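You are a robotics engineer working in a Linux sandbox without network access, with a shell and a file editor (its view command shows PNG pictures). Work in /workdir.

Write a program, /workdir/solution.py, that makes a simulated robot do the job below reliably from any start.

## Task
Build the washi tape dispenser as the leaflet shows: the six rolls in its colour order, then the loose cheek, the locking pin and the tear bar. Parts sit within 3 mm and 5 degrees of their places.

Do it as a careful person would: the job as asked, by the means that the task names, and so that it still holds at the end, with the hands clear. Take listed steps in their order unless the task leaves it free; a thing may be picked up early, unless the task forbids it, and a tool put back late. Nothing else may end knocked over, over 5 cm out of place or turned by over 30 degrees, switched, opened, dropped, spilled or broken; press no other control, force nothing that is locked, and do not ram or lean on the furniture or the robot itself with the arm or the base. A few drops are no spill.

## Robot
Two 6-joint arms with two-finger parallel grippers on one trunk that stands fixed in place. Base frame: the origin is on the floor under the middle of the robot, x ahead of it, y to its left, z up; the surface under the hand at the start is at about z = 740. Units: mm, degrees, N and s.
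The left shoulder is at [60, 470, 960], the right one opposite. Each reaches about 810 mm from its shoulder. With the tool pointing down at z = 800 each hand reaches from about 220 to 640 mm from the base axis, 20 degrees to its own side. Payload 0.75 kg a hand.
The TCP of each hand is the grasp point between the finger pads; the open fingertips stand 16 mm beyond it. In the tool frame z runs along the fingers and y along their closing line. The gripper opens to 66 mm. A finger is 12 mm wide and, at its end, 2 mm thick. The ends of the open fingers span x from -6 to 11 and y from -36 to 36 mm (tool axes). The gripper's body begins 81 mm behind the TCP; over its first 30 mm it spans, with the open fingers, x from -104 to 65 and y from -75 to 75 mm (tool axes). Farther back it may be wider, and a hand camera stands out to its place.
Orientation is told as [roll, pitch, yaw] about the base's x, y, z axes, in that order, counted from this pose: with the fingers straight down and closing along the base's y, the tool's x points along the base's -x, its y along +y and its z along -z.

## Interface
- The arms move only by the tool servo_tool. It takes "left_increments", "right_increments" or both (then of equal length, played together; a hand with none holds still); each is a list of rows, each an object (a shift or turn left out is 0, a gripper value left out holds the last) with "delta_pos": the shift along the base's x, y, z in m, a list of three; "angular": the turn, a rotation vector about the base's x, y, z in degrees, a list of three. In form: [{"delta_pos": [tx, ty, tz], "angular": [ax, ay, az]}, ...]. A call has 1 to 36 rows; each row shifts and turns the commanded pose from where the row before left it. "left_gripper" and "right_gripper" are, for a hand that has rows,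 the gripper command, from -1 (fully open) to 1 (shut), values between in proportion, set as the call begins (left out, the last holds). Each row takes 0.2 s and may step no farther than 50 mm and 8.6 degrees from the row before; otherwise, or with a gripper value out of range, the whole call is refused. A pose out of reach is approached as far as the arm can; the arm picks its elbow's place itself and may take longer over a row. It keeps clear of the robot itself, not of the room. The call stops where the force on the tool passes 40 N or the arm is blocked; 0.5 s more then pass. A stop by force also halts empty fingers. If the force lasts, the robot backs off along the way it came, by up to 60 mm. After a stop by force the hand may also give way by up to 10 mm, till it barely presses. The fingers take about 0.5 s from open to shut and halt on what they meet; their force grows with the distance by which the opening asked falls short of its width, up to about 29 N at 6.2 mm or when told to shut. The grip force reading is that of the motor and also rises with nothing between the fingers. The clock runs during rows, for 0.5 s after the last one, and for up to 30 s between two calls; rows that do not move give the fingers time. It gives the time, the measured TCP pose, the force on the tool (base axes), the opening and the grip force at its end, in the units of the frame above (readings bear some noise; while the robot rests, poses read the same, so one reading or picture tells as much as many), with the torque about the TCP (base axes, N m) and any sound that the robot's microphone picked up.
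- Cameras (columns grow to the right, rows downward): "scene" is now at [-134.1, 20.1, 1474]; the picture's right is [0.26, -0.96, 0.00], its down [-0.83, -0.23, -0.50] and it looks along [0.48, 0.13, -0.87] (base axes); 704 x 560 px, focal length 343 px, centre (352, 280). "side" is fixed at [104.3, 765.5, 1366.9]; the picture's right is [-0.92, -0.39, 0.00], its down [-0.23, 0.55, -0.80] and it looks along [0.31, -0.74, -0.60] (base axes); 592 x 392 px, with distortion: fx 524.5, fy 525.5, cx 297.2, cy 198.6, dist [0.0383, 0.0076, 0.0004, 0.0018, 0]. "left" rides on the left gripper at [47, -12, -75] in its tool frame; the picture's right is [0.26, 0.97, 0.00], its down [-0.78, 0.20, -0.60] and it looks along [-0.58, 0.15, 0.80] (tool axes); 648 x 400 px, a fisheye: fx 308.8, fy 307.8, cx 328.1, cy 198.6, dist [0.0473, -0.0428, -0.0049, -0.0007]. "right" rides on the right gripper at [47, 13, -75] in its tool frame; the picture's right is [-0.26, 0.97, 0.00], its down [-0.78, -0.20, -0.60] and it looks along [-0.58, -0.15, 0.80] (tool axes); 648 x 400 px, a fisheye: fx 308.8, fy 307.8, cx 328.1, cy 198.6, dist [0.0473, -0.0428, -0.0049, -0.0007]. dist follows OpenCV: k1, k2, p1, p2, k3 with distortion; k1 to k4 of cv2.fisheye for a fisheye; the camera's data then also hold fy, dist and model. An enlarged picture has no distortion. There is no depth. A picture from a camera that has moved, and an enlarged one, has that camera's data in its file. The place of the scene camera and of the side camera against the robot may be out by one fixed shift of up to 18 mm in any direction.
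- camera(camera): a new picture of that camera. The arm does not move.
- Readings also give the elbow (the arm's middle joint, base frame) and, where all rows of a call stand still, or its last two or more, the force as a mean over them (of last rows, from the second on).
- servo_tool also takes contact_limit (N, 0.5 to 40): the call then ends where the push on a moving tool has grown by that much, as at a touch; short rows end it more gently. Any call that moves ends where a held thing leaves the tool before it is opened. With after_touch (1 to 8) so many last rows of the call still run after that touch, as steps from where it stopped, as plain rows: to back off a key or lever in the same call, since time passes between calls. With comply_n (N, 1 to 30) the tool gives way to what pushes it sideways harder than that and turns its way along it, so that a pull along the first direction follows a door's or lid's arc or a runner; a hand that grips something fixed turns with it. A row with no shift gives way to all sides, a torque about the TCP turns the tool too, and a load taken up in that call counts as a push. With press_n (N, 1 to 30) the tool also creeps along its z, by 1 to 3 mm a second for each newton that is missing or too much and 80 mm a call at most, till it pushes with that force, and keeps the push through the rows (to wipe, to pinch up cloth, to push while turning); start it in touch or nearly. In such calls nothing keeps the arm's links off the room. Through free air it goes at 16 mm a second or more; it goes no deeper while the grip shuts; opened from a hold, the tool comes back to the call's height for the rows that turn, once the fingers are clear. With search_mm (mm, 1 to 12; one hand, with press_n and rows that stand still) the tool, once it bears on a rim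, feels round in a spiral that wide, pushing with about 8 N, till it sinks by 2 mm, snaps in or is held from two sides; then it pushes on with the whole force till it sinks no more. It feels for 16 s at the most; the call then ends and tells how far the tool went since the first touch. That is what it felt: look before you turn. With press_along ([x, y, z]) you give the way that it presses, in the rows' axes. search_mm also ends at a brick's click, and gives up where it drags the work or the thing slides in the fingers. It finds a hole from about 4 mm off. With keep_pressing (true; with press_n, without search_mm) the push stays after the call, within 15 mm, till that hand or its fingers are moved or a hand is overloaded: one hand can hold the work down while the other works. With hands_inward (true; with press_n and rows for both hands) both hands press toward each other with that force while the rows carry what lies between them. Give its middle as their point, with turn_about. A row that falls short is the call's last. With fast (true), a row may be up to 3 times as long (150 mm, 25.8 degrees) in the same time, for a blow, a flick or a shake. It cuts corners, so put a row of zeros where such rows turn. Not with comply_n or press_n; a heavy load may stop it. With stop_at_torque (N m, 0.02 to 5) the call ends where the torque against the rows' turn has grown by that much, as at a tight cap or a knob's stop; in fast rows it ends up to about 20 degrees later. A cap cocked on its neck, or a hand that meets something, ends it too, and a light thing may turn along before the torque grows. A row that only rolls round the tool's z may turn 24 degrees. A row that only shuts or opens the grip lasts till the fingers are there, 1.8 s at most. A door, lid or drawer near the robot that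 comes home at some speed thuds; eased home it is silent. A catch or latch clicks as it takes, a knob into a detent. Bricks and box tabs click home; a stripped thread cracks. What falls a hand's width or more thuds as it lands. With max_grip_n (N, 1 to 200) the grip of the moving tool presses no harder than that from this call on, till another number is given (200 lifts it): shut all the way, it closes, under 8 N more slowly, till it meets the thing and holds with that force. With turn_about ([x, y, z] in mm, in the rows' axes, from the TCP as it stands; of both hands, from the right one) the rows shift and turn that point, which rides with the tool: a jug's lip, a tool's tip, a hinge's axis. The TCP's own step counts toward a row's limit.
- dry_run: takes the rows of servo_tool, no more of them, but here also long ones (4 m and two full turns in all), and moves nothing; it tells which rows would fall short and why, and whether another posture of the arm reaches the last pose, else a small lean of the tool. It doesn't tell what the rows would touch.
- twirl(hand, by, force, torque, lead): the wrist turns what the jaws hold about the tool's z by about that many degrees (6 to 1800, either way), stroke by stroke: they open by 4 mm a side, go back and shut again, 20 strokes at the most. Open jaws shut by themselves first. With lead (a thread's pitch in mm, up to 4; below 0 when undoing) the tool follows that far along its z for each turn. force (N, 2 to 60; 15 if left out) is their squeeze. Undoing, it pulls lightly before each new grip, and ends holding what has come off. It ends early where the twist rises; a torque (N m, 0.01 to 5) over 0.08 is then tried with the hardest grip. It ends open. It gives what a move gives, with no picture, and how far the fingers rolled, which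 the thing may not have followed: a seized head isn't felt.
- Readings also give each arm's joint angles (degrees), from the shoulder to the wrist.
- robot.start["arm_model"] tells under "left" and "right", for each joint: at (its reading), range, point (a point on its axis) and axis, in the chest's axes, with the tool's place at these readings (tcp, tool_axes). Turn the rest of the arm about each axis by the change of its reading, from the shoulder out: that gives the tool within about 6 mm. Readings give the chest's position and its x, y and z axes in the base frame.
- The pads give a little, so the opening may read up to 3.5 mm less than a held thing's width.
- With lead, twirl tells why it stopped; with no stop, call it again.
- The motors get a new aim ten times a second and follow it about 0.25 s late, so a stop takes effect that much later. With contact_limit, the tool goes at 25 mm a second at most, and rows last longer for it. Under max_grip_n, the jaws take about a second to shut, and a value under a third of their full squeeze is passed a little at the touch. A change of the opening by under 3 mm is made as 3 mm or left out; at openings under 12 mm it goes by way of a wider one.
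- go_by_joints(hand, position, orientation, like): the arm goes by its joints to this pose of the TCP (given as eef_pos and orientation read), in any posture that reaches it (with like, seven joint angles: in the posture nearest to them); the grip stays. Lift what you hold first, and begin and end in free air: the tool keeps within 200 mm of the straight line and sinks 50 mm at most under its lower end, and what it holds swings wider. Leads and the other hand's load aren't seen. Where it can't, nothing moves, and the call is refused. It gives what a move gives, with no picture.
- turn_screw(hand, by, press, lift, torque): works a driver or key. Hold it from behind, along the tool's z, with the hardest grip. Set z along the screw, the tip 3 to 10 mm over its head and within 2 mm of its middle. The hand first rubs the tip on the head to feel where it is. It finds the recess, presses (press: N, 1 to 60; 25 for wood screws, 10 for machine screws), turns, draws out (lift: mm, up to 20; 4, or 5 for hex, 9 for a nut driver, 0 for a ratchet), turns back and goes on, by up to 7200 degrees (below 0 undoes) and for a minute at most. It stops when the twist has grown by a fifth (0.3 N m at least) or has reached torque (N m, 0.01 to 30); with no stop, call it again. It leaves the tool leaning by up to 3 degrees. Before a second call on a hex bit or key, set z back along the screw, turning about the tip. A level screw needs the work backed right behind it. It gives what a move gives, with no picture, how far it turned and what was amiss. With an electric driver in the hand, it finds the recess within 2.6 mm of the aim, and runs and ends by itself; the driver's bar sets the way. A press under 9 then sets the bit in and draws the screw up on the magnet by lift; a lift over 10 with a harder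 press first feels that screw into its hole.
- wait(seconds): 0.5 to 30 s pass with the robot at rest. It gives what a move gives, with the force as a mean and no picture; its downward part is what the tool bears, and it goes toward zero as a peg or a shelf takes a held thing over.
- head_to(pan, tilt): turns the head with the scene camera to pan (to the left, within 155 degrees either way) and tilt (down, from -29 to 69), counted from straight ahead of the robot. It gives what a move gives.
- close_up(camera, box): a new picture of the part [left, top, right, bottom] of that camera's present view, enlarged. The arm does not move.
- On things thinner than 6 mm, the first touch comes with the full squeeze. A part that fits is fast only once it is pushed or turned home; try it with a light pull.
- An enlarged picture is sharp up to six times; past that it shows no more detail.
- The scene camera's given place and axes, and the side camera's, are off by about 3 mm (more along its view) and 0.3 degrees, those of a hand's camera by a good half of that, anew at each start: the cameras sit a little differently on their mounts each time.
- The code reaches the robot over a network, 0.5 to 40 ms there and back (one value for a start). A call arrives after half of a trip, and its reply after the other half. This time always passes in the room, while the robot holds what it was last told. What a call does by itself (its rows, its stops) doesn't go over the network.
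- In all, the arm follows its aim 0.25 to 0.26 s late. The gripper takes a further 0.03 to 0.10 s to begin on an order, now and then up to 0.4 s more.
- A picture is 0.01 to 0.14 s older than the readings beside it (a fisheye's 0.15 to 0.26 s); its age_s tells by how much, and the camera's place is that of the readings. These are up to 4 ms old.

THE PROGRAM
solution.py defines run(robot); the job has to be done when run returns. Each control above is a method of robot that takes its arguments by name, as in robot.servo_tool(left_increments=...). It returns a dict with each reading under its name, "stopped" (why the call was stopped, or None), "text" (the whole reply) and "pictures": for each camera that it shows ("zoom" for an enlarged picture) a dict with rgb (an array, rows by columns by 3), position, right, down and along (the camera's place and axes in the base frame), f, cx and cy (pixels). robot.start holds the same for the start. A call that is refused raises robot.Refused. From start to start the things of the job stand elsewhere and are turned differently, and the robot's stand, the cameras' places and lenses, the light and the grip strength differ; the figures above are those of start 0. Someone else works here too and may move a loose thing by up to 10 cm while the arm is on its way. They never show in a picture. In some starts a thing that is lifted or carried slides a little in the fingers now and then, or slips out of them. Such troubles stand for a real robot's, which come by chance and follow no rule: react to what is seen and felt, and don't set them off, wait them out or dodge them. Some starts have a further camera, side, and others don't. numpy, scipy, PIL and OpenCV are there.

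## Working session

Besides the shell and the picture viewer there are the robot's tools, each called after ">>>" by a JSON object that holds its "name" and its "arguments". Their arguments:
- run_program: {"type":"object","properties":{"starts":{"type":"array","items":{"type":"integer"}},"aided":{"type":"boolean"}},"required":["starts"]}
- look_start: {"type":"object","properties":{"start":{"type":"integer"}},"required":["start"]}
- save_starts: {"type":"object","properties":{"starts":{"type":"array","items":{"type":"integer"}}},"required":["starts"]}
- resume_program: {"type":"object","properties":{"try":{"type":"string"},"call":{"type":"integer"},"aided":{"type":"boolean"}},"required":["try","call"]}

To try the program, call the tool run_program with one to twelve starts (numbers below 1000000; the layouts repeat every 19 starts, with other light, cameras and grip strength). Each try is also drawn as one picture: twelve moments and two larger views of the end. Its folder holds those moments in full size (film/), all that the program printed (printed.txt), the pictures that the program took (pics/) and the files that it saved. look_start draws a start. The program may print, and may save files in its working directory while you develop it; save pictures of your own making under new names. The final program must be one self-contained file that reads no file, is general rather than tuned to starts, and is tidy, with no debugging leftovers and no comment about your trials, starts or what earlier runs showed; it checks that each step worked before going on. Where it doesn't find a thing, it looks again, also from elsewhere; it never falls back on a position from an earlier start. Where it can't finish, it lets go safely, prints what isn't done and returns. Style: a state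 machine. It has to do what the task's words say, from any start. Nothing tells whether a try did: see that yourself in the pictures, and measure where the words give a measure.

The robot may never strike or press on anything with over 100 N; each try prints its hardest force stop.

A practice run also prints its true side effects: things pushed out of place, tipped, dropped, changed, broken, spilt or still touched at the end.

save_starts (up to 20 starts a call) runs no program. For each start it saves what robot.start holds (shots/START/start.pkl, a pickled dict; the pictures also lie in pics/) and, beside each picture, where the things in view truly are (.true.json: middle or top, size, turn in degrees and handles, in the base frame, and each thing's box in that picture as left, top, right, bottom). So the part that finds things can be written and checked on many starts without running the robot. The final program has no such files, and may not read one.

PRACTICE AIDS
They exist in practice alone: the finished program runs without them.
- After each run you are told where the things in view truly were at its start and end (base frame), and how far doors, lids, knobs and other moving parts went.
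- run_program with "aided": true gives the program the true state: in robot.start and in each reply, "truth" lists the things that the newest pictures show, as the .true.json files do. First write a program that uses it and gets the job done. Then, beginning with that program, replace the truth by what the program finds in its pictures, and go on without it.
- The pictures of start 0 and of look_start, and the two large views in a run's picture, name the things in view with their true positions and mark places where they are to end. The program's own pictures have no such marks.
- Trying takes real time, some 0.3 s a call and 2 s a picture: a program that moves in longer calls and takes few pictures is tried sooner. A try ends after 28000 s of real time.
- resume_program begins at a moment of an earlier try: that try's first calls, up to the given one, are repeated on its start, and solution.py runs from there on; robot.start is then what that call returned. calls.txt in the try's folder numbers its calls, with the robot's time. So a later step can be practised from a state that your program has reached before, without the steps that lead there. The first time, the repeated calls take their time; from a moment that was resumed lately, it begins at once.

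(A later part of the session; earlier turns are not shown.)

```bash
cd /workdir; cat src/70_job.py | head -520
```

```text
# ---------------------------------------------------------------- the hand cameras

def refit(view, things, wanted, free, node, steps, limit, always=False):
    """Fits the wanted things; if the picture doesn't bear out the first, also from other starts of one frame."""
    start = {frame: frame.local for frame in free}

    def fitted(local, reaches):
        for frame in free:
            frame.local = start[frame]
        node.local = local
        fit = Fit([view], things, wanted, free, reaches, start)
        return sum(fit.support(thing)[1] for thing in wanted), fit, {frame: frame.local for frame in free}

    tried = [fitted(node.local, (14, 9, 5, 3))]
    if always or tried[0][1].support(wanted[0])[0] < 0.75:
        for frame in free:
            frame.local = start[frame]
        starts = []
        for step in steps:
            node.local = changed(start[node], np.array(step, float))
            pixels, gain = view.best_shift(things, wanted, limit)
            camera = view.camera.pose
            move = camera[:3, :2] @ pixels * apply(inv(camera), wanted[0].centre)[2] / view.f
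            node.put(pose(-move if view.camera.rides_on(node) else move) @ node.pose, node.parent)
            starts.append((gain, node.local))
        tried += [fitted(local, (24, 14, 9, 5, 3)) for _, local in sorted(starts, key=lambda item: -item[0])[:3]]
    _, fit, found = max(tried, key=lambda item: item[0])
    for frame in free:
        frame.local = found[frame]
    return fit


class HandEye:
    """Tells by a hand's camera where the hand is against the things, and how a part lies in it."""

    SLIDES = [(x, 0, z, 0, a, 0) for x in (-6, 0, 6) for z in (-5, 0, 5, 10) for a in (-24, -12, 0, 12, 24)]

    def __init__(self, head):
        self.head = head

    def look(self, arm, target=None):
        view, things = arm.picture(), self.head.known() + arm.fingers
        if arm.held:
            self.in_hand(arm, view, things)
        if target:
            self.against(arm, view, things, target)

    def in_hand(self, arm, view, things):
        fit = refit(view, things, [arm.held], {arm.grip: [3, 1.5, 3, 2, 6, 2]}, arm.grip, self.SLIDES, 12)
        if fit.support(arm.held)[0] < 0.45:
            raise Trouble(f'the {arm.held.name} is not seen in the {arm.name} hand')

    def against(self, arm, view, things, target):
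        doubt = arm.doubt()
        near = [target] + [thing for thing in self.head.known() if thing not in (target, arm.held)
                           and thing.kind.material != GREY and np.linalg.norm(thing.centre - target.centre) < 150]
        free = {arm.tool: 1.5 * doubt, **{thing: thing.slack(0.5 if thing.kind.material == TEAL else 1.5) for thing in near}}
        before = {frame: frame.local for frame in free}
        rolls = [np.r_[0, 0, 0, arm.tool.pose[:3, 2] * a] for a in ((0, -4, 4, -8, 8) if doubt[3:].max() > 1.5 else (0,))]
        limit = 25 + 5 * doubt[:3].max() + 12 * doubt[3:].max()
        fit = refit(view, things, near, free, arm.tool, rolls, limit, doubt[:3].max() > 2.5)
        surprise = np.linalg.norm(change(before[arm.tool], arm.tool.local) / (doubt + np.repeat([1.0, 0.3], 3)))
        if fit.support(target)[0] < 0.5 or sum(fit.support(thing)[1] for thing in near) < 150 or surprise > 5:
            for frame in free:
                frame.local = before[frame]
            arm.mistrust()
            raise Trouble(f'the {target.name} is not where it was')
        arm.seen_at(arm.tool.local, fit.doubt[arm.tool])


# ---------------------------------------------------------------- the job

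TROUBLES = 6

class Job:
    """The state machine: each state does one step, checks it and returns the next state."""

    HEAD_POSES = ((0, 52), (22, 48), (-22, 48), (0, 62))
    TRIES = 8

    def __init__(self, robot):
        self.robot = robot
        self.arms = [Arm(robot, 'left'), Arm(robot, 'right')]
        self.stand = Part('stand', stand_kind(), STAND)
        self.rolls = {colour: Part(colour + ' roll', roll_kind(colour), ROLL) for colour in COLOURS}
        self.rest = [Part('cheek', cheek_kind(), CHEEK, CHEEK_PLACE, CHEEK_ROUTE),
                     Part('pin', pin_kind(), PIN, PIN_PLACE, PIN_ROUTE),
                     Part('tear bar', bar_kind(), BAR, BAR_PLACE, BAR_ROUTE)]
        self.holders = [Thing('block', block_kind()), Thing('rest', rest_kind()), Thing('rest', rest_kind())]
        sheet, deck = Thing('leaflet', leaflet_kind()), Thing('deck', deck_kind())
        deck.put(shift(30, 0, 820))
        self.head = Head(robot, [self.stand, *self.rolls.values(), *self.rest, *self.holders, sheet, deck])
        self.leaflet, self.eye = Leaflet(self.head, sheet), HandEye(self.head)
        self.planner = Planner(self.arms, self.head.known, self.head.free_table)
        self.order, self.part, self.plan, self.arm = [], None, None, None
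        self.done, self.tries, self.troubles = set(), Counter(), 0
        self.trail, self.nudging = [], False

    def run(self):
        state = self.survey
        while state:
            try:
                state = state()
            except (Trouble, self.robot.Refused) as trouble:
                print(f'{state.__name__}: {trouble}')
                self.troubles += 1
                state = self.recover if self.troubles < TROUBLES + 3 else self.finish

    # states

    def survey(self):
        """Parks the arms, reads the leaflet and finds everything."""
        self.park()
        for pan, tilt in self.HEAD_POSES:
            self.head.aim(pan, tilt)
            if not self.leaflet.thing.located:
                self.leaflet.find()
            for group in self.groups():
                self.find_loose(group)
                self.head.level()
            colours = self.leaflet.read() if self.leaflet.thing.located else None
            if colours and self.stand.located:
                break
        else:
            print('The stand or the leaflet is not to be found.')
            return self.finish
        for colour, place, lead in zip(colours, ROLL_PLACES, ROLL_LEADS):
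            self.rolls[colour].place, self.rolls[colour].route = place, roll_route(place[0, 3] + lead)
        self.order = [self.rolls[colour] for colour in colours] + self.rest
        return self.choose

    def choose(self):
        """Checks the table and the stand, and picks the first part that isn't in its place."""
        self.inspect()
        self.done = {part for part in self.order if self.seated(part, 4.0 if part in self.done or self.tries[part] > 3 else 2.3)}
        self.part = next((part for part in self.order if part not in self.done), None)
        if self.part is None or self.tries[self.part] >= self.TRIES or self.troubles >= TROUBLES:
            return self.finish
        self.tries[self.part] += 1
        if not self.part.located:
            return self.search
        return self.prepare if self.mounted() or self.tries[self.stand] >= 3 else self.draw_near

    def search(self):
        """Looks for a missing part again, with the head turned elsewhere."""
        for pan, tilt in self.HEAD_POSES[1:] + self.HEAD_POSES[:1]:
            self.head.aim(pan, tilt)
            if not self.part.located:
                self.head.find(self.part)
        if not self.part.located:
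            raise Trouble(f'the {self.part.name} is not to be found')
        return self.prepare

    def draw_near(self):
        """If the empty stand is hard to reach, draws it by its axle to where both arms work on it with ease."""
        stand, spot = self.stand, self.planner.handy_spot(self.stand)
        if spot is None:
            return self.prepare
        hold = self.planner.transfer(stand, stand.pose, [Stage(stand.pose), Stage(spot)], self.planner.table).hold
        if hold is None:
            return self.prepare
        self.tries.update({stand: 1, self.part: -1})
        self.arm = arm = hold.arm
        self.grasp(stand, hold)
        grasp = inv(stand.pose) @ arm.tool.pose
        arm.drag(spot @ grasp)
        stand.put(shift(*(arm.tool.pose @ inv(grasp))[:2, 3], TABLE) @ turn(z=yaw_of(spot)))
        self.let_go(hold.openings[2])
        self.park()
        return self.choose

    def prepare(self):
        self.plan = self.planner.plan(self.part, self.stand)
        if self.plan.hold is None:
            raise Trouble(f'no arm can take the {self.part.name}')
        self.arm, self.nudging = self.plan.hold.arm, self.part.parent is self.stand
        self.part.local = self.part.local @ self.plan.relabel
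        return self.pick

    def pick(self):
        arm, part = self.arm, self.part
        self.grasp(part, self.plan.hold)
        seat = arm.tool.pose
        if not self.nudging and not arm.feel(shift(z=part.handling.lift) @ seat, 6, 2.2):
            arm.feel(seat, 6, 2.2)
            raise Trouble(f'the {part.name} does not come free')
        arm.take(part, self.plan.hold.grasp, seat)
        self.check_grip()
        self.eye.look(arm)
        return self.insert if self.nudging else self.carry

    def carry(self):
        arm, plan = self.arm, self.plan
        arm.follow(self.planner.path(arm, self.tool_for(plan.route[0])))
        self.check_grip()
        self.eye.look(arm, self.stand if plan.anchor is self.stand else None)
        return self.insert

    def insert(self):
        """Leads the part from stage to stage; where it is held up, it goes one stage back."""
        route, k, setbacks = self.plan.route, 1, 0
        while k < len(route):
            self.trail = route[:k]
            if self.bring(route[k]):
                k += 1
            else:
                k, setbacks = max(k - 1, 0), setbacks + 1
                if setbacks > 4:
                    raise Trouble(f'the {self.part.name} does not go in')
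        return self.release

    def release(self):
        self.part.put(self.part.pose, self.stand if self.plan.anchor is self.stand else None)
        self.let_go(self.plan.hold.openings[2])
        self.park()
        return self.choose

    def recover(self):
        """After a step that failed: backs the hand out, with the part if it still has it, and parks."""
        arm = self.arm
        if arm and arm.held and self.gripped():
            trail, self.trail = self.trail, []
            if self.nudging or not all(arm.feel(self.tool_for(stage), stage.stride, 2.2) for stage in trail[::-1]):
                return self.release
        elif arm:
            self.let_go(max(arm.opening + 10, 40))
        self.park()
        return self.resume if arm and arm.held else self.choose if self.order else self.survey

    def resume(self):
        """Plans anew for the part in the hand; after several tries it is set down, to be taken afresh."""
        arm, part = self.arm, self.part
        self.check_grip()
        self.tries[part] += 1
        held = lambda: replace(self.plan.hold, grasp=inv(part.pose) @ arm.tool.pose)
        if self.tries[part] % 4 and self.tries[part] < self.TRIES and self.troubles < TROUBLES:
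            self.inspect()
            self.eye.look(arm)
            plan = self.planner.plan(part, self.stand, held())
            if plan.hold:
                self.plan = plan
                return self.carry
        plan = self.planner.setting_down(part, held())
        if plan.hold is None:
            raise Trouble(f'there is no room to set the {part.name} down')
        self.plan = plan
        arm.follow(self.planner.path(arm, self.tool_for(plan.route[0])))
        arm.feel(self.tool_for(plan.route[1]), 5)
        return self.release

    def finish(self):
        for arm in self.arms:
            if arm.held:
                arm.rest(66, 4)
        missing = [part.name for part in self.order if not self.seated(part, 3.0)] if self.order else ['all parts']
        print('Not in place: ' + ', '.join(missing) if missing else 'The dispenser is built.')

    # steps that the states share

    def park(self):
        for arm in self.arms:
            if gap(arm.tool.pose, arm.home)[0] > 40:
                arm.follow(self.planner.path(arm, arm.home))

    def mounted(self):
        return [part for part in self.order if part.parent is self.stand]

    def groups(self):
        """The things in the order in which they are best found."""
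        (cheek, pin, bar), (block, *rests) = self.rest, self.holders
        return [*self.rolls.values(), cheek], [self.stand, block], [pin, bar, *rests]

    def find_loose(self, things):
        for thing in things:
            if thing.parent is None:
                self.head.find(thing)

    def inspect(self):
        """Measures the stand and the parts on it, then all else; a part that isn't seen on the stand counts as loose."""
        stand, mounted = self.stand, self.mounted()
        self.head.forget()
        if not self.head.find(stand):
            raise Trouble('the stand is not to be found')
        free = {stand: stand.slack(), **{part: part.slack(0.4 if part in self.done else 2.0) for part in mounted}}
        fit = Fit([self.head.view_of(stand.centre, 115)], self.head.known(), [stand] + mounted, free, (10, 6, 4, 3))
        for part in mounted:
            if fit.support(part)[0] < 0.4 and part not in self.done:
                part.put(None)
        self.find_loose(thing for group in self.groups() for thing in group if thing is not stand)

    def seated(self, part, within):
        if part.parent is not self.stand:
            return False
        tilt = max(90 - abs(90 - angle(part.local[:3, k], part.place[:3, k])) for k in part.handling.axes)
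        return np.linalg.norm(apply(part.local, part.middle) - apply(part.place, part.middle)) < within and tilt < 2 * within

    def grasp(self, part, hold):
        """Comes up to the part, looking twice, and shuts the fingers on it."""
        arm, (wide, width, _) = hold.arm, hold.openings
        far, near = (hold.grasp @ shift(z=-back) for back in self.planner.LOOK)
        arm.follow(self.planner.path(arm, part.pose @ far), opening=wide)
        self.eye.look(arm, part)
        arm.go(part.pose @ near, 2.5)
        self.eye.look(arm, part)
        if not arm.feel(part.pose @ hold.grasp, 6):
            raise Trouble(f'the fingers are held up at the {part.name}')
        arm.rest(0, 5)
        if abs(arm.opening - width) > 1.5 + 0.08 * width:
            raise Trouble(f'the fingers have not got the {part.name}')

    def gripped(self):
        """Whether the part is still held. If it slipped out at the stand, it may have stayed there."""
        arm, part = self.arm, self.part
        if arm.opening > 0.5 * self.plan.hold.openings[1]:
            return True
        if self.plan.anchor is self.stand and (self.nudging or len(self.trail) > 1):
            part.put(part.pose, self.stand)
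        else:
            part.put(None)
        arm.held = None
        return False

    def check_grip(self):
        if not self.gripped():
            raise Trouble(f'the {self.part.name} has left the fingers')

    def tool_for(self, stage):
        return self.plan.anchor.pose @ stage.where @ inv(self.part.pose) @ self.arm.tool.pose

    def bring(self, stage):
        """Moves the held part to a stage and looks, till it is there; tells whether it got there."""
        arm, part, anchor = self.arm, self.part, self.plan.anchor
        before, last = (anchor.pose @ s.where for s in self.plan.route[-2:])
        way = unit(last[:3, 3] - before[:3, 3])
        for slack in (1.0, 1.0, 1.3, 1.7):
            free = arm.feel(self.tool_for(stage), stage.stride, 0.6 * min(stage.across, stage.along, 3) + 0.2)
            self.check_grip()
            self.eye.look(arm, anchor if anchor is self.stand else None)
            miss = apply(part.pose, part.handling.keys) - apply(anchor.pose @ stage.where, part.handling.keys)
            along, across = (miss @ way).mean(), np.linalg.norm(np.cross(miss, way), axis=1).max()
            if abs(along) < slack * stage.along and across < slack * stage.across:
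                return True
            if not free and along < -stage.along and slack > 1:
                break
        return False

    def let_go(self, opening):
        """Opens the fingers and draws them back along themselves."""
        arm, start = self.arm, self.arm.tool.pose
        arm.held, self.arm, self.trail = None, None, []
        arm.rest(opening, 4)
        if gap(start, arm.home)[0] > 40:
            arm.feel(start @ shift(z=-21), 7, 2.2)
            arm.go(start @ shift(z=-45), 5)


def run(robot):
    Job(robot).run()
```

```bash
cd /workdir; cat src/60_plan.py
```

```text
# ---------------------------------------------------------------- grasps and ways

@dataclass
class Stage:
    """A pose that a carried part passes, how far it may be off across and along its way, and the steps to it."""
    where: np.ndarray
    across: float = 3.0
    along: float = 3.0
    stride: float = 6.0


@dataclass(eq=False)
class Hold:
    """A way to hold a part: the tool's pose in the part's frame, and the openings before, in and after the grip."""
    cost: float
    grasp: np.ndarray
    openings: tuple
    arm: Arm = None


@dataclass
class Handling:
    """How a sort of part is taken and set.

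    flips and spins: turns that leave it alike; a flip swaps its ends. lift: what frees it from its
    seat. keys: the points that must line up as it goes in. axes: those that must be true in the end.
    halt: how it is set down on the table, if it can be taken up again from there.
    """
    holds: list
    flips: list
    spins: list
    lift: float
    keys: list
    axes: list
    halt: np.ndarray = None


def holds_at(point, axis, leans, yaws, depth, openings, cost=0.0):
    """Holds that lean about the closing line, with the fingertips so far beyond the point."""
    return [Hold(cost + extra, pose(point) @ turn(**{axis: lean}) @ turn(z=yaw) @ DOWN @ shift(-1.5, 0, depth - 15.5), openings)
            for lean in leans for yaw, extra in yaws]


ROLL = Handling(holds_at((3, 0, 0), 'y', range(-40, 41, 10), ((180, 0), (0, 0.4)), 10, (62, 43, 54))
                + holds_at((5.5, 0, 0), 'y', range(-40, 41, 10), ((180, 0), (0, 0.4)), 10, (62, 43, 54), 0.5)
                + holds_at((3, 0, 0), 'y', (50, 58), ((180, 0), (0, 0)), 5, (62, 43, 54), 1),
                [shift(), turn(z=180)], [turn(x=a) for a in range(0, 360, 8)], 12, [(-7.5, 0, 0), (7.5, 0, 0)], [0],
                shift(z=22.2))
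CHEEK = Handling(holds_at((0, -39, -3), 'x', range(-56, 57, 8), ((-90, 0), (90, 1.5)), 11, (50, 15.5, 28))
                 + holds_at((0, 19, 14), 'x', range(-56, 57, 8), ((90, 0.5), (-90, 1.5)), 11, (50, 15.5, 28))
                 + holds_at((3, 1.5, 11), 'y', (45, 55), ((180, 0), (0, 0)), 5, (66, 56.5, 66), 3)
                 + holds_at((-3, 1.5, 11), 'y', (-45, -55), ((180, 0), (0, 0)), 5, (66, 56.5, 66), 3),
                 [shift()], [shift()], 8, [(-8, 9, 9), (-8, -9, -9), (8, 0, 0), (0, -30, -44)], [0, 2], shift(z=44))
PIN = Handling(holds_at((0, 0, 84), 'y', range(-42, 43, 14), ((0, 0),), 5, (44, 14, 30))
               + holds_at((0, 0, 84), 'y', (-56, -48, 48, 56), ((0, 0),), 3.5, (44, 14, 30)),
               [shift()], [turn(z=a) for a in range(0, 360, 10)], 30, [(0, 0, 0), (0, 0, 40)], [2],
               shift(z=3) @ turn(y=86.2) @ shift(z=-46))
BAR = Handling([hold for x in (-20, 0, 20) for hold in
                holds_at((x, 0, 26), 'y', range(-40, 41, 10), ((0, 0),), 8, (40, 3.6, 14), abs(x) / 50)],
               [shift(), turn(z=180)], [shift()], 14, [(-60, 0, 6), (60, 0, 6), (0, 0, 26)], [0, 2])
STAND = Handling([replace(hold, grasp=AXLE @ turn(x=a) @ hold.grasp) for a in range(-30, 31, 15) for hold in
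                  holds_at((-3, 0, 0), 'y', range(-30, 41, 10), ((180, 0), (0, 0.2)), 10, (56, 26.7, 56))],
                 [shift()], [shift()], 0, [], [])


def roll_route(x):
    """Over the tenon and along the axle, to this place on it."""
    stages = [Stage(AXLE @ shift(88, 0, 46)), Stage(AXLE @ shift(84), 2.0, stride=12), Stage(AXLE @ shift(47), 1.5, stride=8)]
    if x < 15:
        stages.append(Stage(AXLE @ shift(x + 10, 0, -0.4), 1.8, stride=8))
    return stages + [Stage(AXLE @ shift(x, 0, -0.8), 1.8, 1.1)]


# Rolls that follow push the earlier ones inward rather than outward, so the last ones are set a little short.
ROLL_LEADS = (-0.3, -0.3, 0, 0.3, 0.8, 1.0)
CHEEK_ROUTE = [Stage(AXLE @ shift(100, 0, 30)), Stage(AXLE @ shift(83, 0, 0.7), 1.2), Stage(AXLE @ shift(68, 0, 0.3), 1.8),
               Stage(AXLE @ shift(50, 0, 0.3), 1.8), Stage(AXLE @ shift(42, 0, 0.3), 2.2, 1.8)]
PIN_ROUTE = [Stage(PIN_PLACE @ shift(14, 0, 80)), Stage(PIN_PLACE @ shift(1.5, 0, 64), 1.6),
             Stage(PIN_PLACE @ shift(0.3, 0, 57), 1.1, 1.5), Stage(PIN_PLACE @ shift(z=44), 2.0),
             Stage(PIN_PLACE @ shift(z=22), 2.5), Stage(PIN_PLACE @ shift(z=1.5), 3.0, 2.0)]
BAR_ROUTE = [Stage(BAR_PLACE @ shift(0, -8, 50)), Stage(BAR_PLACE @ shift(z=23), 1.6, stride=9), Stage(BAR_PLACE @ shift(z=15), 1.2, 1.5),
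             Stage(BAR_PLACE @ shift(z=6), 2.0), Stage(BAR_PLACE @ shift(z=0.5), 2.2, 1.5)]


def route_down(where):
    """Straight down till the part rests."""
    return [Stage(shift(z=30) @ where, 9, 9), Stage(shift(z=-1) @ where, 9, 9)]


def route_from(where, route):
    """What is left of a route for a part that is some way in already."""
    left = [stage for stage in route[1:-1] if gap(stage.where, route[-1].where)[0] < gap(where, route[-1].where)[0] - 4]
    return [Stage(pose(where[:3, 3]))] + left + route[-1:]


class Part(Thing):
    """A thing that the hands take, with its place on the stand and the route there."""

    def __init__(self, name, kind, handling, place=None, route=None):
        super().__init__(name, kind)
        self.handling, self.place, self.route = handling, place, route


@dataclass
class Plan:
    """How a part is held, the turn of its frame that goes with it, and its route in the anchor's frame."""
    cost: float
    hold: Hold = None
    relabel: np.ndarray = None
    route: list = None
    anchor: Node = None


class Planner:
    """Chooses grasps and ways that the arms reach and that touch nothing."""

    LOOK = (70, 30)
    EASE = np.array([10, 8, 25, 15, 12, 20])

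    def __init__(self, arms, known, on_table):
        self.arms, self.known, self.on_table = arms, known, on_table
        self.table = Node('table', shift())

    def obstacles(self, part):
        return [thing for thing in self.known() if thing is not part]

    def cheapest(self, arm, tools, openings, things):
        """Of several sequences of tool poses, the one with the least lean, strain and crowding."""
        joints = arm.solve(tools)
        spare, lean = arm.spare(joints), np.degrees(np.arccos(np.clip(-tools[..., 2, 2], -1, 1)))
        costs = ((lean / 30) ** 2 + 4 * (np.maximum(1 - spare / self.EASE, 0) ** 2).sum(-1)).max(1)
        costs[(spare.min((1, 2)) < 0) | (lean.max(1) > 62) | (np.ptp(joints, axis=1).max(1) > 90)] = np.inf
        best = 14.0, None
        for k in np.argsort(costs):
            total = costs[k]
            if total >= best[0]:
                break
            for position, opening in zip(joints[k], openings):
                room = arm.room(position, opening, things)
                total = max(total, np.inf if room < 0 else costs[k] + 2 * max(1 - room / 4, 0) ** 2)
                if total >= best[0]:
                    break
            else:
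                best = total, k
        return best

    def taking(self, part, where, holds):
        """For each hold that works on the part lying there: its cost, and the turn of the part's frame for it."""
        handling, things, out = part.handling, self.obstacles(part), {}
        turns = np.array([flip @ spin for flip in handling.flips for spin in handling.spins])
        backs = np.array([shift(z=-back) for back in (0, *self.LOOK)])
        for hold in holds:
            cost, k = self.cheapest(hold.arm, (where @ turns @ hold.grasp)[:, None] @ backs, hold.openings[:1] * 3, things)
            if k is not None:
                out[hold] = cost, turns[k]
        return out

    def putting(self, part, route, anchor, holds):
        """For each hold that works along the route: its cost, and the route with the part turned to suit."""
        handling, things, out = part.handling, self.obstacles(part), {}
        turns = np.array(handling.spins if len(handling.spins) > 1 else handling.flips)
        stages = anchor.pose @ np.array([stage.where for stage in route[::-1]])
        for hold in holds:
            _, shut, loose = hold.openings
            tools = stages @ (turns @ hold.grasp)[:, None]
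            tools = np.concatenate([tools[:, :1], tools[:, :1] @ shift(z=-45), tools], axis=1)
            cost, k = self.cheapest(hold.arm, tools, [loose] * 2 + [shut] * len(route), things)
            if k is not None:
                out[hold] = cost, [replace(stage, where=stage.where @ turns[k]) for stage in route]
        return out

    @staticmethod
    def joined(takes, puts, anchor):
        plans = [Plan(hold.cost + takes[hold][0] + puts[hold][0], hold, takes[hold][1], puts[hold][1], anchor)
                 for hold in takes if hold in puts]
        return min(plans, key=lambda plan: plan.cost, default=Plan(np.inf))

    def holds(self, part):
        return [replace(hold, arm=arm) for arm in self.arms for hold in part.handling.holds]

    def transfer(self, part, where, route, anchor):
        """The best plan to take the part from there along the route."""
        takes = self.taking(part, where, self.holds(part))
        return self.joined(takes, self.putting(part, route, anchor, takes), anchor)

    def free_spots(self, part):
        """Bare places on the table to set a part down: some that both arms reach, some near each arm."""
        spots = np.array([(x, y, TABLE + 15) for x in range(260, 601, 20) for y in range(-360, 361, 20)], float)
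        room = np.min([thing.distance(spots) for thing in self.obstacles(part)], axis=0) - part.radius
        ring = np.insert(circle(part.radius + 35, 8), 2, -15, axis=1)
        bare = (room > 12) & self.on_table(spots[:, None] + ring).all(1)
        spots, crowding = spots[bare], 2 * np.maximum(50 - room[bare], 0)
        far = np.array([np.linalg.norm(spots[:, :2] - arm.shoulder[:2], axis=1) for arm in self.arms])
        out = []
        for score in (far.max(0), far.max(0), *(np.abs(far - 450) + 0.3 * far[::-1])):
            taken = [np.linalg.norm(spots - spot, axis=1) < 50 for spot in out]
            if len(spots):
                out.append(spots[np.argmin(score + crowding + 1000 * np.any(taken, axis=0))])
        return [shift(x, y, TABLE) for x, y, _ in out]

    def plan(self, part, stand, held=None):
        """The best next move for a part: to its place, or to a halt where a better hold can be taken."""
        if part.parent is stand:
            return self.transfer(part, part.pose, route_from(part.local, part.route), stand)
        holds = self.holds(part)
        takes = {held: (0.0, shift())} if held else self.taking(part, part.pose, holds)
        best = self.joined(takes, self.putting(part, part.route, stand, takes), stand)
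        if part.handling is ROLL and best.cost > 3:
            x = min(part.place[0, 3] + 28, 29)
            first = self.joined(takes, self.putting(part, roll_route(x), stand, takes), stand)
            there = AXLE @ shift(x, 0, -1.7)
            cost = 2 + first.cost + self.transfer(part, stand.pose @ there, route_from(there, part.route), stand).cost
            best = replace(first, cost=cost) if cost < best.cost else best
        if part.handling.halt is not None and best.cost > 8:
            puts = self.putting(part, part.route, stand, holds)
            easy = lambda found: sorted(found, key=lambda hold: hold.cost + found[hold][0])[:12]
            for spot, yaw in itertools.product(self.free_spots(part), range(0, int(part.kind.period), 30)):
                there = spot @ turn(z=yaw) @ part.handling.halt
                cost = 7 + self.joined(self.taking(part, there, easy(puts)), puts, stand).cost
                if cost < best.cost:
                    first = self.joined(takes, self.putting(part, route_down(there), self.table, easy(takes)), self.table)
                    best = replace(first, cost=cost + first.cost) if cost + first.cost < best.cost else best
        return best

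    def setting_down(self, part, held):
        """The best plan to set a held part on the table as it hangs."""
        hanging = pose(-part.pose[:3, :3] @ part.middle, part.pose[:3, :3])
        hanging[2, 3] -= apply(hanging, part.mesh.points)[:, 2].min()
        takes = {held: (0.0, shift())}
        routes = [route_down(spot @ turn(z=yaw) @ hanging) for spot in self.free_spots(part) for yaw in range(0, 360, 45)]
        return min((self.joined(takes, self.putting(part, route, self.table, takes), self.table) for route in routes),
                   key=lambda plan: plan.cost, default=Plan(np.inf))

    def handy_spot(self, stand):
        """Where to draw the stand, unturned, so that both arms reach the end of its axle with ease."""
        things = self.obstacles(stand)
        outline = np.vstack([stand.cloud[::3], apply(AXLE @ shift(88), box_points((0, 0, -5), (10, 40, 36), 0, 15))])
        corners = np.insert(oblong(100, 62), 2, 0, axis=1)

        def room(where):
            return min(thing.distance(apply(where, outline)).min() for thing in things)

        def crowding(where):
            return np.interp(room(where), (0, 22, 45), (70, 12, 0))

        def reach(where):
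            far = [np.linalg.norm(apply(where, point)[:2] - arm.shoulder[:2])
                   for arm in self.arms for point in ((88, 7, 0), (30, -32, 0))]
            return max(far) + 0.2 * np.mean(far) + 0.12 * gap(stand.pose, where)[0]

        start = min(room(stand.pose) - 2, 14)
        best = reach(stand.pose) + crowding(stand.pose) - 25, None
        spots = [pose((x, y, TABLE), stand.pose[:3, :3]) for x in range(300, 541, 15) for y in range(-120, 121, 15)]
        for where in sorted(spots, key=reach):
            if reach(where) > best[0]:
                break
            way = [changed(stand.pose, change(stand.pose, where) * share) for share in np.linspace(0.1, 1, 10)]
            cost = reach(where) + crowding(where)
            if cost < best[0] and self.on_table(apply(where, corners)).all() and all(room(step) > start for step in way):
                best = cost, where
        return best[1]

    def path(self, arm, goal):
        """Joint readings that lead to a tool pose, as low as is safely clear of everything."""
        ends, things = np.array([arm.tool.pose, goal]), self.obstacles(arm.held)
        inward = np.array([unit((arm.shoulder - end[:3, 3]) * (1, 1, 0)) for end in ends])

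        def room(joints):
            least = arm.room(joints, arm.opening, things)
            if arm.held:
                least = min(least, clearance(apply(arm.tool_at(joints) @ arm.grip.local @ arm.held.local, arm.held.cloud), 0.0, things))
            return least

        first, last = arm.joints, arm.solve(goal)
        if arm.spare(last).min() < -2:
            raise Trouble(f'the {arm.name} arm cannot reach there')
        rooms = np.array([room(first), room(last)])
        away = lambda joints: np.linalg.norm(ends[:, :3, 3] - arm.tool_at(joints)[:3, 3], axis=1)
        detours = sorted(itertools.product(range(0, 331, 30), (0, 50, 130)), key=lambda pair: pair[0] + 2 * pair[1])
        for margin, (rise, pull) in itertools.product((20, 11, 4), detours):
            vias = ends.copy()
            vias[:, 2, 3] = np.maximum(ends[:, 2, 3], ends[:, 2, 3].min() + rise)
            vias[:, :3, 3] += pull * inward
            corners = np.vstack([first, arm.solve(vias), last])
            if arm.spare(corners[1:3]).min() < -2:
                continue
            path = [first]
            for a, b in zip(corners, corners[1:]):
                count = int(np.ceil(np.linalg.norm((b - a) / (2.2, 2.2, 3, 5, 4, 6)) - 0.01))
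                path += [a + (b - a) * k / count for k in range(1, count + 1)]
            if all(room(joints) > min(margin, *(rooms - 1.5 + margin / 80 * away(joints))) for joints in path):
                return path[1:] or [last]
        raise Trouble(f'the {arm.name} arm has no free way')
```

```bash
cd /workdir; cat src/10_geom.py src/20_mesh.py src/27_parts.py src/25_palette.py
```

```text
"""Builds the washi tape dispenser: six rolls in the leaflet's order, cheek, pin and tear bar.

Every part has a small polygon model. Models are fitted to enlarged pictures, first of the head
camera to find things, then of the hand cameras to set a held part against the stand. Lengths are
in mm, angles in degrees, poses are 4x4 matrices in the base frame.
"""
import itertools
from collections import Counter
from dataclasses import dataclass, replace

import cv2
import numpy as np
from scipy.spatial.transform import Rotation


# ---------------------------------------------------------------- poses

def unit(v):
    return np.asarray(v, float) / (np.linalg.norm(v) + 1e-12)


def rot(vector):
    """Rotation matrix of a rotation vector in degrees."""
    return cv2.Rodrigues(np.radians(np.asarray(vector, float)))[0]


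def rotvec(matrix):
    return Rotation.from_matrix(matrix[:3, :3]).as_rotvec(degrees=True)


def pose(position=(0, 0, 0), rotation=None):
    out = np.eye(4)
    out[:3, 3] = position
    if rotation is not None:
        out[:3, :3] = rotation
    return out


def shift(x=0.0, y=0.0, z=0.0):
    return pose((x, y, z))


def turn(x=0.0, y=0.0, z=0.0):
    return pose(rotation=rot((x, y, z)))


def inv(t):
    return pose(-t[:3, :3].T @ t[:3, 3], t[:3, :3].T)


def apply(t, points):
    return np.asarray(points, float) @ t[:3, :3].T + t[:3, 3]


def change(a, b):
    """The step from one pose to another as six numbers: shift, then rotation vector."""
    return np.r_[b[:3, 3] - a[:3, 3], rotvec(b[:3, :3] @ a[:3, :3].T)]


def changed(a, step):
    return pose(a[:3, 3] + step[:3], rot(step[3:]) @ a[:3, :3])


def gap(a, b):
    """Distance and angle between two poses."""
    return np.linalg.norm(change(a, b).reshape(2, 3), axis=1)


def yaw_of(t):
    return np.degrees(np.arctan2(t[1, 0], t[0, 0]))


def angle(a, b):
    return np.degrees(np.arccos(np.clip(unit(a) @ unit(b), -1, 1)))


def swing(a, b):
    """The smallest rotation that takes direction a to direction b."""
    return rot(unit(np.cross(a, b)) * angle(a, b))


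# ---------------------------------------------------------------- models

MATERIALS = ('grey', 'black', 'teal', 'wood', 'walnut', 'brass',
             'blue', 'yellow', 'red', 'green', 'purple', 'orange')
GREY, BLACK, TEAL, WOOD, WALNUT, BRASS = range(6)
COLOURS = MATERIALS[6:]


class Mesh:
    """Closed solids of flat faces. A solid is a list of equally long rings joined by quads."""

    def __init__(self, *solids):
        points, faces = np.zeros((0, 3)), []
        for rings, paint, closed in solids:
            count, size = np.shape(rings)[:2]
            own, index = np.unique(np.concatenate(rings), axis=0, return_index=True, return_inverse=True)[1:]
            index = own[index].reshape(count, size) + len(points)
            points, paint = np.vstack([points, *rings]), np.broadcast_to(paint, count)
            hull = [(index[np.ix_([i, (i + 1) % count], [j, (j + 1) % size])].ravel()[[0, 1, 3, 2]], paint[i])
                    for i in range(count - (not closed)) for j in range(size)]
            if not closed:
                hull += [(index[0, ::-1], paint[0]), (index[-1], paint[-1])]
            way = 1 if sum(self.area(points[f]) @ points[f[0]] for f, _ in hull) > 0 else -1
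            corners = [frozenset(f) for f, _ in hull]
            faces += [(f[::way], p) for f, p in hull if corners.count(frozenset(f)) == 1]
        self.points, self.faces, self.paint = points, [f for f, _ in faces], np.array([p for _, p in faces])
        self.normals = np.array([unit(self.area(self.points[f])) for f in self.faces])
        self.anchors = np.array([f[0] for f in self.faces])
        shared = {}
        for k, face in enumerate(self.faces):
            for a, b in zip(face, np.roll(face, -1)):
                shared.setdefault((min(a, b), max(a, b)), []).append(k)
        self.edges, self.sides = np.array(list(shared)), np.array(list(shared.values()))
        one, other = self.sides.T
        self.marked = ((self.normals[one] * self.normals[other]).sum(1) < 0.5) | (self.paint[one] != self.paint[other])

    @staticmethod
    def area(polygon):
        return np.cross(polygon, np.roll(polygon, -1, 0)).sum(0)


def rounded(corners, steps=4):
    """Outline through corners (u, v, radius), each rounded by its radius."""
    out = []
    for before, here, after in zip(np.roll(corners, 1, 0), np.array(corners, float), np.roll(corners, -1, 0)):
        if here[2] == 0:
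            out.append(here[:2])
            continue
        a, b = unit(before[:2] - here[:2]), unit(after[:2] - here[:2])
        half = np.radians(angle(a, b)) / 2
        centre = here[:2] + unit(a + b) * here[2] / np.sin(half)
        ends = [here[:2] + d * here[2] / np.tan(half) - centre for d in (a, b)]
        out += [centre + here[2] * unit(ends[0] * (1 - s) + ends[1] * s) for s in np.linspace(0, 1, steps + 1)]
    return np.array(out)


def oblong(u, v, radius=0.0):
    return rounded([(-u, -v, radius), (u, -v, radius), (u, v, radius), (-u, v, radius)], 3)


def circle(radius, count=32):
    a = np.arange(count) * 2 * np.pi / count
    return radius * np.c_[np.cos(a), np.sin(a)]


def solid(axis, sections, paint, at=(0, 0, 0), closed=False):
    """A solid along an axis from sections (place on the axis, outline in the other two axes)."""
    return [np.insert(outline, axis, s, axis=1) + at for s, outline in sections], paint, closed


def lathe(axis, profile, paint, at=(0, 0, 0), closed=False):
    return solid(axis, [(s, circle(r)) for s, r in profile], paint, at, closed)


def cuboid(size, paint, at):
    return solid(2, [(s * size[2] / 2, oblong(size[0] / 2, size[1] / 2)) for s in (-1, 1)], paint, at)


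# ---------------------------------------------------------------- the things of the job

TABLE = 740.0
# The stand's x runs along the axle from the fixed cheek to the tenon; the slots lie toward -y.
AXLE = shift(0, 7, 56)
ROLL_PLACES = [AXLE @ shift(x, 0, -1.7) for x in -51.8 + 15.71 * np.arange(6)]
CHEEK_PLACE, PIN_PLACE, BAR_PLACE = AXLE @ shift(43), shift(55.2, 7, 12), shift(-12.5, -32, 44)
CHEEK_OUTLINE = rounded([(-50, -44, 0), (30, -44, 0), (30, 28, 11.6), (-24.1, 28, 7.9), (-28, 6, 0), (-36.3, 6, 1.9),
                         (-36.3, -6, 0), (-41.7, -6, 0), (-41.7, 6, 1.9), (-50, 6, 1.9)])
SHEET = turn(x=62)


@dataclass(eq=False)
class Kind:
    """What is known of a sort of thing.

    blocks: (centre, half size, rounding about x) of the room it takes. lies: how it can rest, above
    the table. period: the turn about the vertical that leaves it alike. wobble: its tilt at rest.
    proof: the share of its outline that a picture must bear out.
    """
    mesh: Mesh
    blocks: list
    material: int
    lies: list
    period: float = 360.0
    wobble: float = 0.1
    proof: float = 0.68


def stand_kind():
    at = AXLE[:3, 3]
    plate = [(z, oblong(87.5 - cut, 49 - cut, 3.8 - cut))
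             for z, cut in ((0, 3.5), (1.05, 1.05), (3.5, 0), (8.5, 0), (10.95, 1.05), (12, 3.5))]
    mesh = Mesh(solid(2, plate, TEAL), solid(0, [(-76, CHEEK_OUTLINE), (-60, CHEEK_OUTLINE)], WOOD, at),
                lathe(0, [(-60, 13.6), (32, 13.6), (35, 10.6)], WOOD, at),
                solid(0, [(x, oblong(h, h, 0.8)) for x, h in ((35, 9.1), (67.5, 9.1), (70, 6.6))], WOOD, at),
                lathe(2, [(8, 3.65), (9.15, 3.65)], WALNUT, at + (55.2, 0, 0)))
    blocks = [((0, 0, 6), (87.5, 49, 6), 0), ((-68, 9, 48), (8, 28, 36), 8), ((-68, -31, 37), (8, 12, 25), 0),
              ((-12.5, 7, 56), (47.5, 13.5, 13.5), 13.5), ((52.5, 7, 56), (17.5, 9, 9), 0)]
    return Kind(mesh, blocks, TEAL, [shift()])


def roll_kind(colour):
    paint = MATERIALS.index(colour)
    section = [(-7.5, 15.35), (-7.5, 16.3), (-7.5, 22.2), (7.5, 22.2), (7.5, 16.3), (7.5, 15.35)]
    mesh = Mesh(lathe(0, section, [GREY, paint, paint, paint, GREY, GREY], closed=True))
    lies = [shift(z=27), shift(z=22.2), shift(z=7.5) @ turn(y=-90)]
    return Kind(mesh, [((0, 0, 0), (7.5, 22, 22), 22)], paint, lies, 180, 1.0)


def cheek_kind():
    hole = [(-9.6, -44), (-9.6, -9.6), (-9.6, 9.6), (9.6, 9.6), (9.6, -9.6), (-9.6, -9.6), (-9.6, -44)]
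    outline = np.vstack([CHEEK_OUTLINE[:1], hole, CHEEK_OUTLINE[1:]])
    lies = [shift(z=44), shift(z=8) @ turn(y=90), shift(z=8) @ turn(y=-90), shift(z=30) @ turn(x=-90)]
    return Kind(Mesh(solid(0, [(-8, outline), (8, outline)], WOOD)),
                [((0, 2, -8), (8, 28, 36), 8), ((0, -38, -19), (8, 12, 25), 0)], WOOD, lies)


def pin_kind():
    mesh = Mesh(lathe(2, [(0, 0.9), (1.1, 2.2), (3.6, 2.95), (76.5, 2.95)], BRASS),
                lathe(2, [(76.5, 8), (89, 8), (90.2, 7.75), (91.1, 7.1), (91.75, 6.2), (92, 5)], WALNUT))
    return Kind(mesh, [((0, 0, 38), (3, 3, 38), 0), ((0, 0, 84), (8, 8, 8), 0)], BRASS,
                [shift(z=4), shift(z=3) @ turn(y=86.2)], 360, 1.5)


def bar_kind():
    outline = np.array([(-69, 32), (-69, 6), (-45, 6), (-45, 0), (45, 0), (45, 6), (69, 6), (69, 32)], float)
    return Kind(Mesh(solid(1, [(-2, outline), (2, outline)], BRASS)),
                [((0, 0, 19), (69, 2, 13), 0), ((0, 0, 3), (45, 2, 3), 0)], BRASS,
                [shift(z=20), shift(z=2) @ turn(x=90)], 360, 1.0)


def rest_kind():
    half = np.array([(26, 0), (26, 4.6), (21.5, 4.6), (21.5, 10), (13.4, 10), (13.4, 4.6)])
    outline = np.vstack([half, half[::-1] * (-1, 1)])
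    return Kind(Mesh(solid(0, [(-85, outline), (85, outline)], WALNUT)),
                [((0, 0, 2.5), (85, 26, 2.5), 0), ((0, 0, 5), (85, 21.5, 5), 0)], WALNUT, [shift()], 180, proof=0.55)


def block_kind():
    return Kind(Mesh(cuboid((195, 44, 26), WALNUT, (0, 0, 13))), [((0, 0, 13), (97.5, 22, 13), 0)], WALNUT,
                [shift()], 180, proof=0.5)


def leaflet_kind():
    outline = np.array([(0, 0), (193, 0), (141, 265)], float)
    blocks = [((0, 100 + z * 0.27, z), (210, 95 - z * 0.27 + 5, 10), 0) for z in range(10, 271, 20)]
    return Kind(Mesh(solid(0, [(-210, outline), (210, outline)], GREY)), blocks, GREY, [shift()])


def deck_kind():
    """The robot's own plate, which reaches over the near edge of the table."""
    return Kind(Mesh(cuboid((300, 1100, 20), BLACK, (0, 0, 0))), [((0, 0, 0), (150, 550, 10), 0)], GREY, [shift()])


# Tones of each material, counted from the table's: mean, spread and the three correlations.
PALETTE = (
    ('grey', (0.00, 0.00, -0.14), (0.019, 0.024, 0.165), (-0.25, -0.11, 0.10)),
    ('grey', (0.03, -0.04, -0.66), (0.035, 0.045, 0.217), (-0.72, -0.17, 0.17)),
    ('black', (0.02, 0.00, -1.67), (0.030, 0.036, 0.286), (0.10, -0.16, 0.18)),
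    ('teal', (-0.21, 0.04, -0.87), (0.039, 0.027, 0.225), (-0.13, -0.05, 0.43)),
    ('wood', (0.26, -0.32, -0.54), (0.033, 0.054, 0.246), (-0.71, -0.17, 0.20)),
    ('wood', (0.165, -0.16, -0.55), (0.033, 0.040, 0.180), (-0.60, 0.00, 0.00)),
    ('walnut', (0.23, -0.14, -1.18), (0.057, 0.070, 0.265), (-0.82, -0.25, 0.22)),
    ('brass', (0.41, -0.91, -1.42), (0.071, 0.104, 0.254), (-0.28, -0.85, 0.19)),
    ('brass', (0.24, -0.76, -0.53), (0.019, 0.050, 0.168), (-0.32, -0.30, 0.19)),
    ('blue', (-0.27, 0.38, -0.67), (0.054, 0.049, 0.331), (-0.79, 0.51, -0.43)),
    ('blue', (-0.39, 0.47, -0.59), (0.055, 0.038, 0.161), (-0.73, 0.13, -0.01)),
    ('yellow', (0.17, -0.79, -0.47), (0.029, 0.106, 0.337), (-0.65, -0.72, 0.52)),
    ('yellow', (0.17, -0.92, -0.30), (0.021, 0.075, 0.180), (-0.27, -0.49, 0.21)),
    ('red', (0.85, -0.05, -0.68), (0.133, 0.031, 0.183), (-0.30, -0.52, 0.45)),
    ('red', (0.94, -0.07, -1.25), (0.060, 0.030, 0.310), (-0.21, 0.55, -0.26)),
    ('green', (-0.41, -0.35, -0.71), (0.052, 0.042, 0.295), (0.68, 0.30, 0.49)),
    ('green', (-0.54, -0.42, -0.63), (0.037, 0.035, 0.174), (0.57, -0.04, 0.28)),
    ('purple', (0.29, 0.46, -0.64), (0.056, 0.070, 0.380), (0.82, -0.78, -0.55)),
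    ('purple', (0.35, 0.59, -0.49), (0.031, 0.045, 0.154), (0.70, -0.19, -0.03)),
    ('orange', (0.55, -0.63, -0.91), (0.053, 0.115, 0.351), (-0.83, -0.54, 0.30)),
    ('orange', (0.55, -0.67, -0.44), (0.037, 0.114, 0.169), (-0.82, -0.51, 0.54)),
)
```

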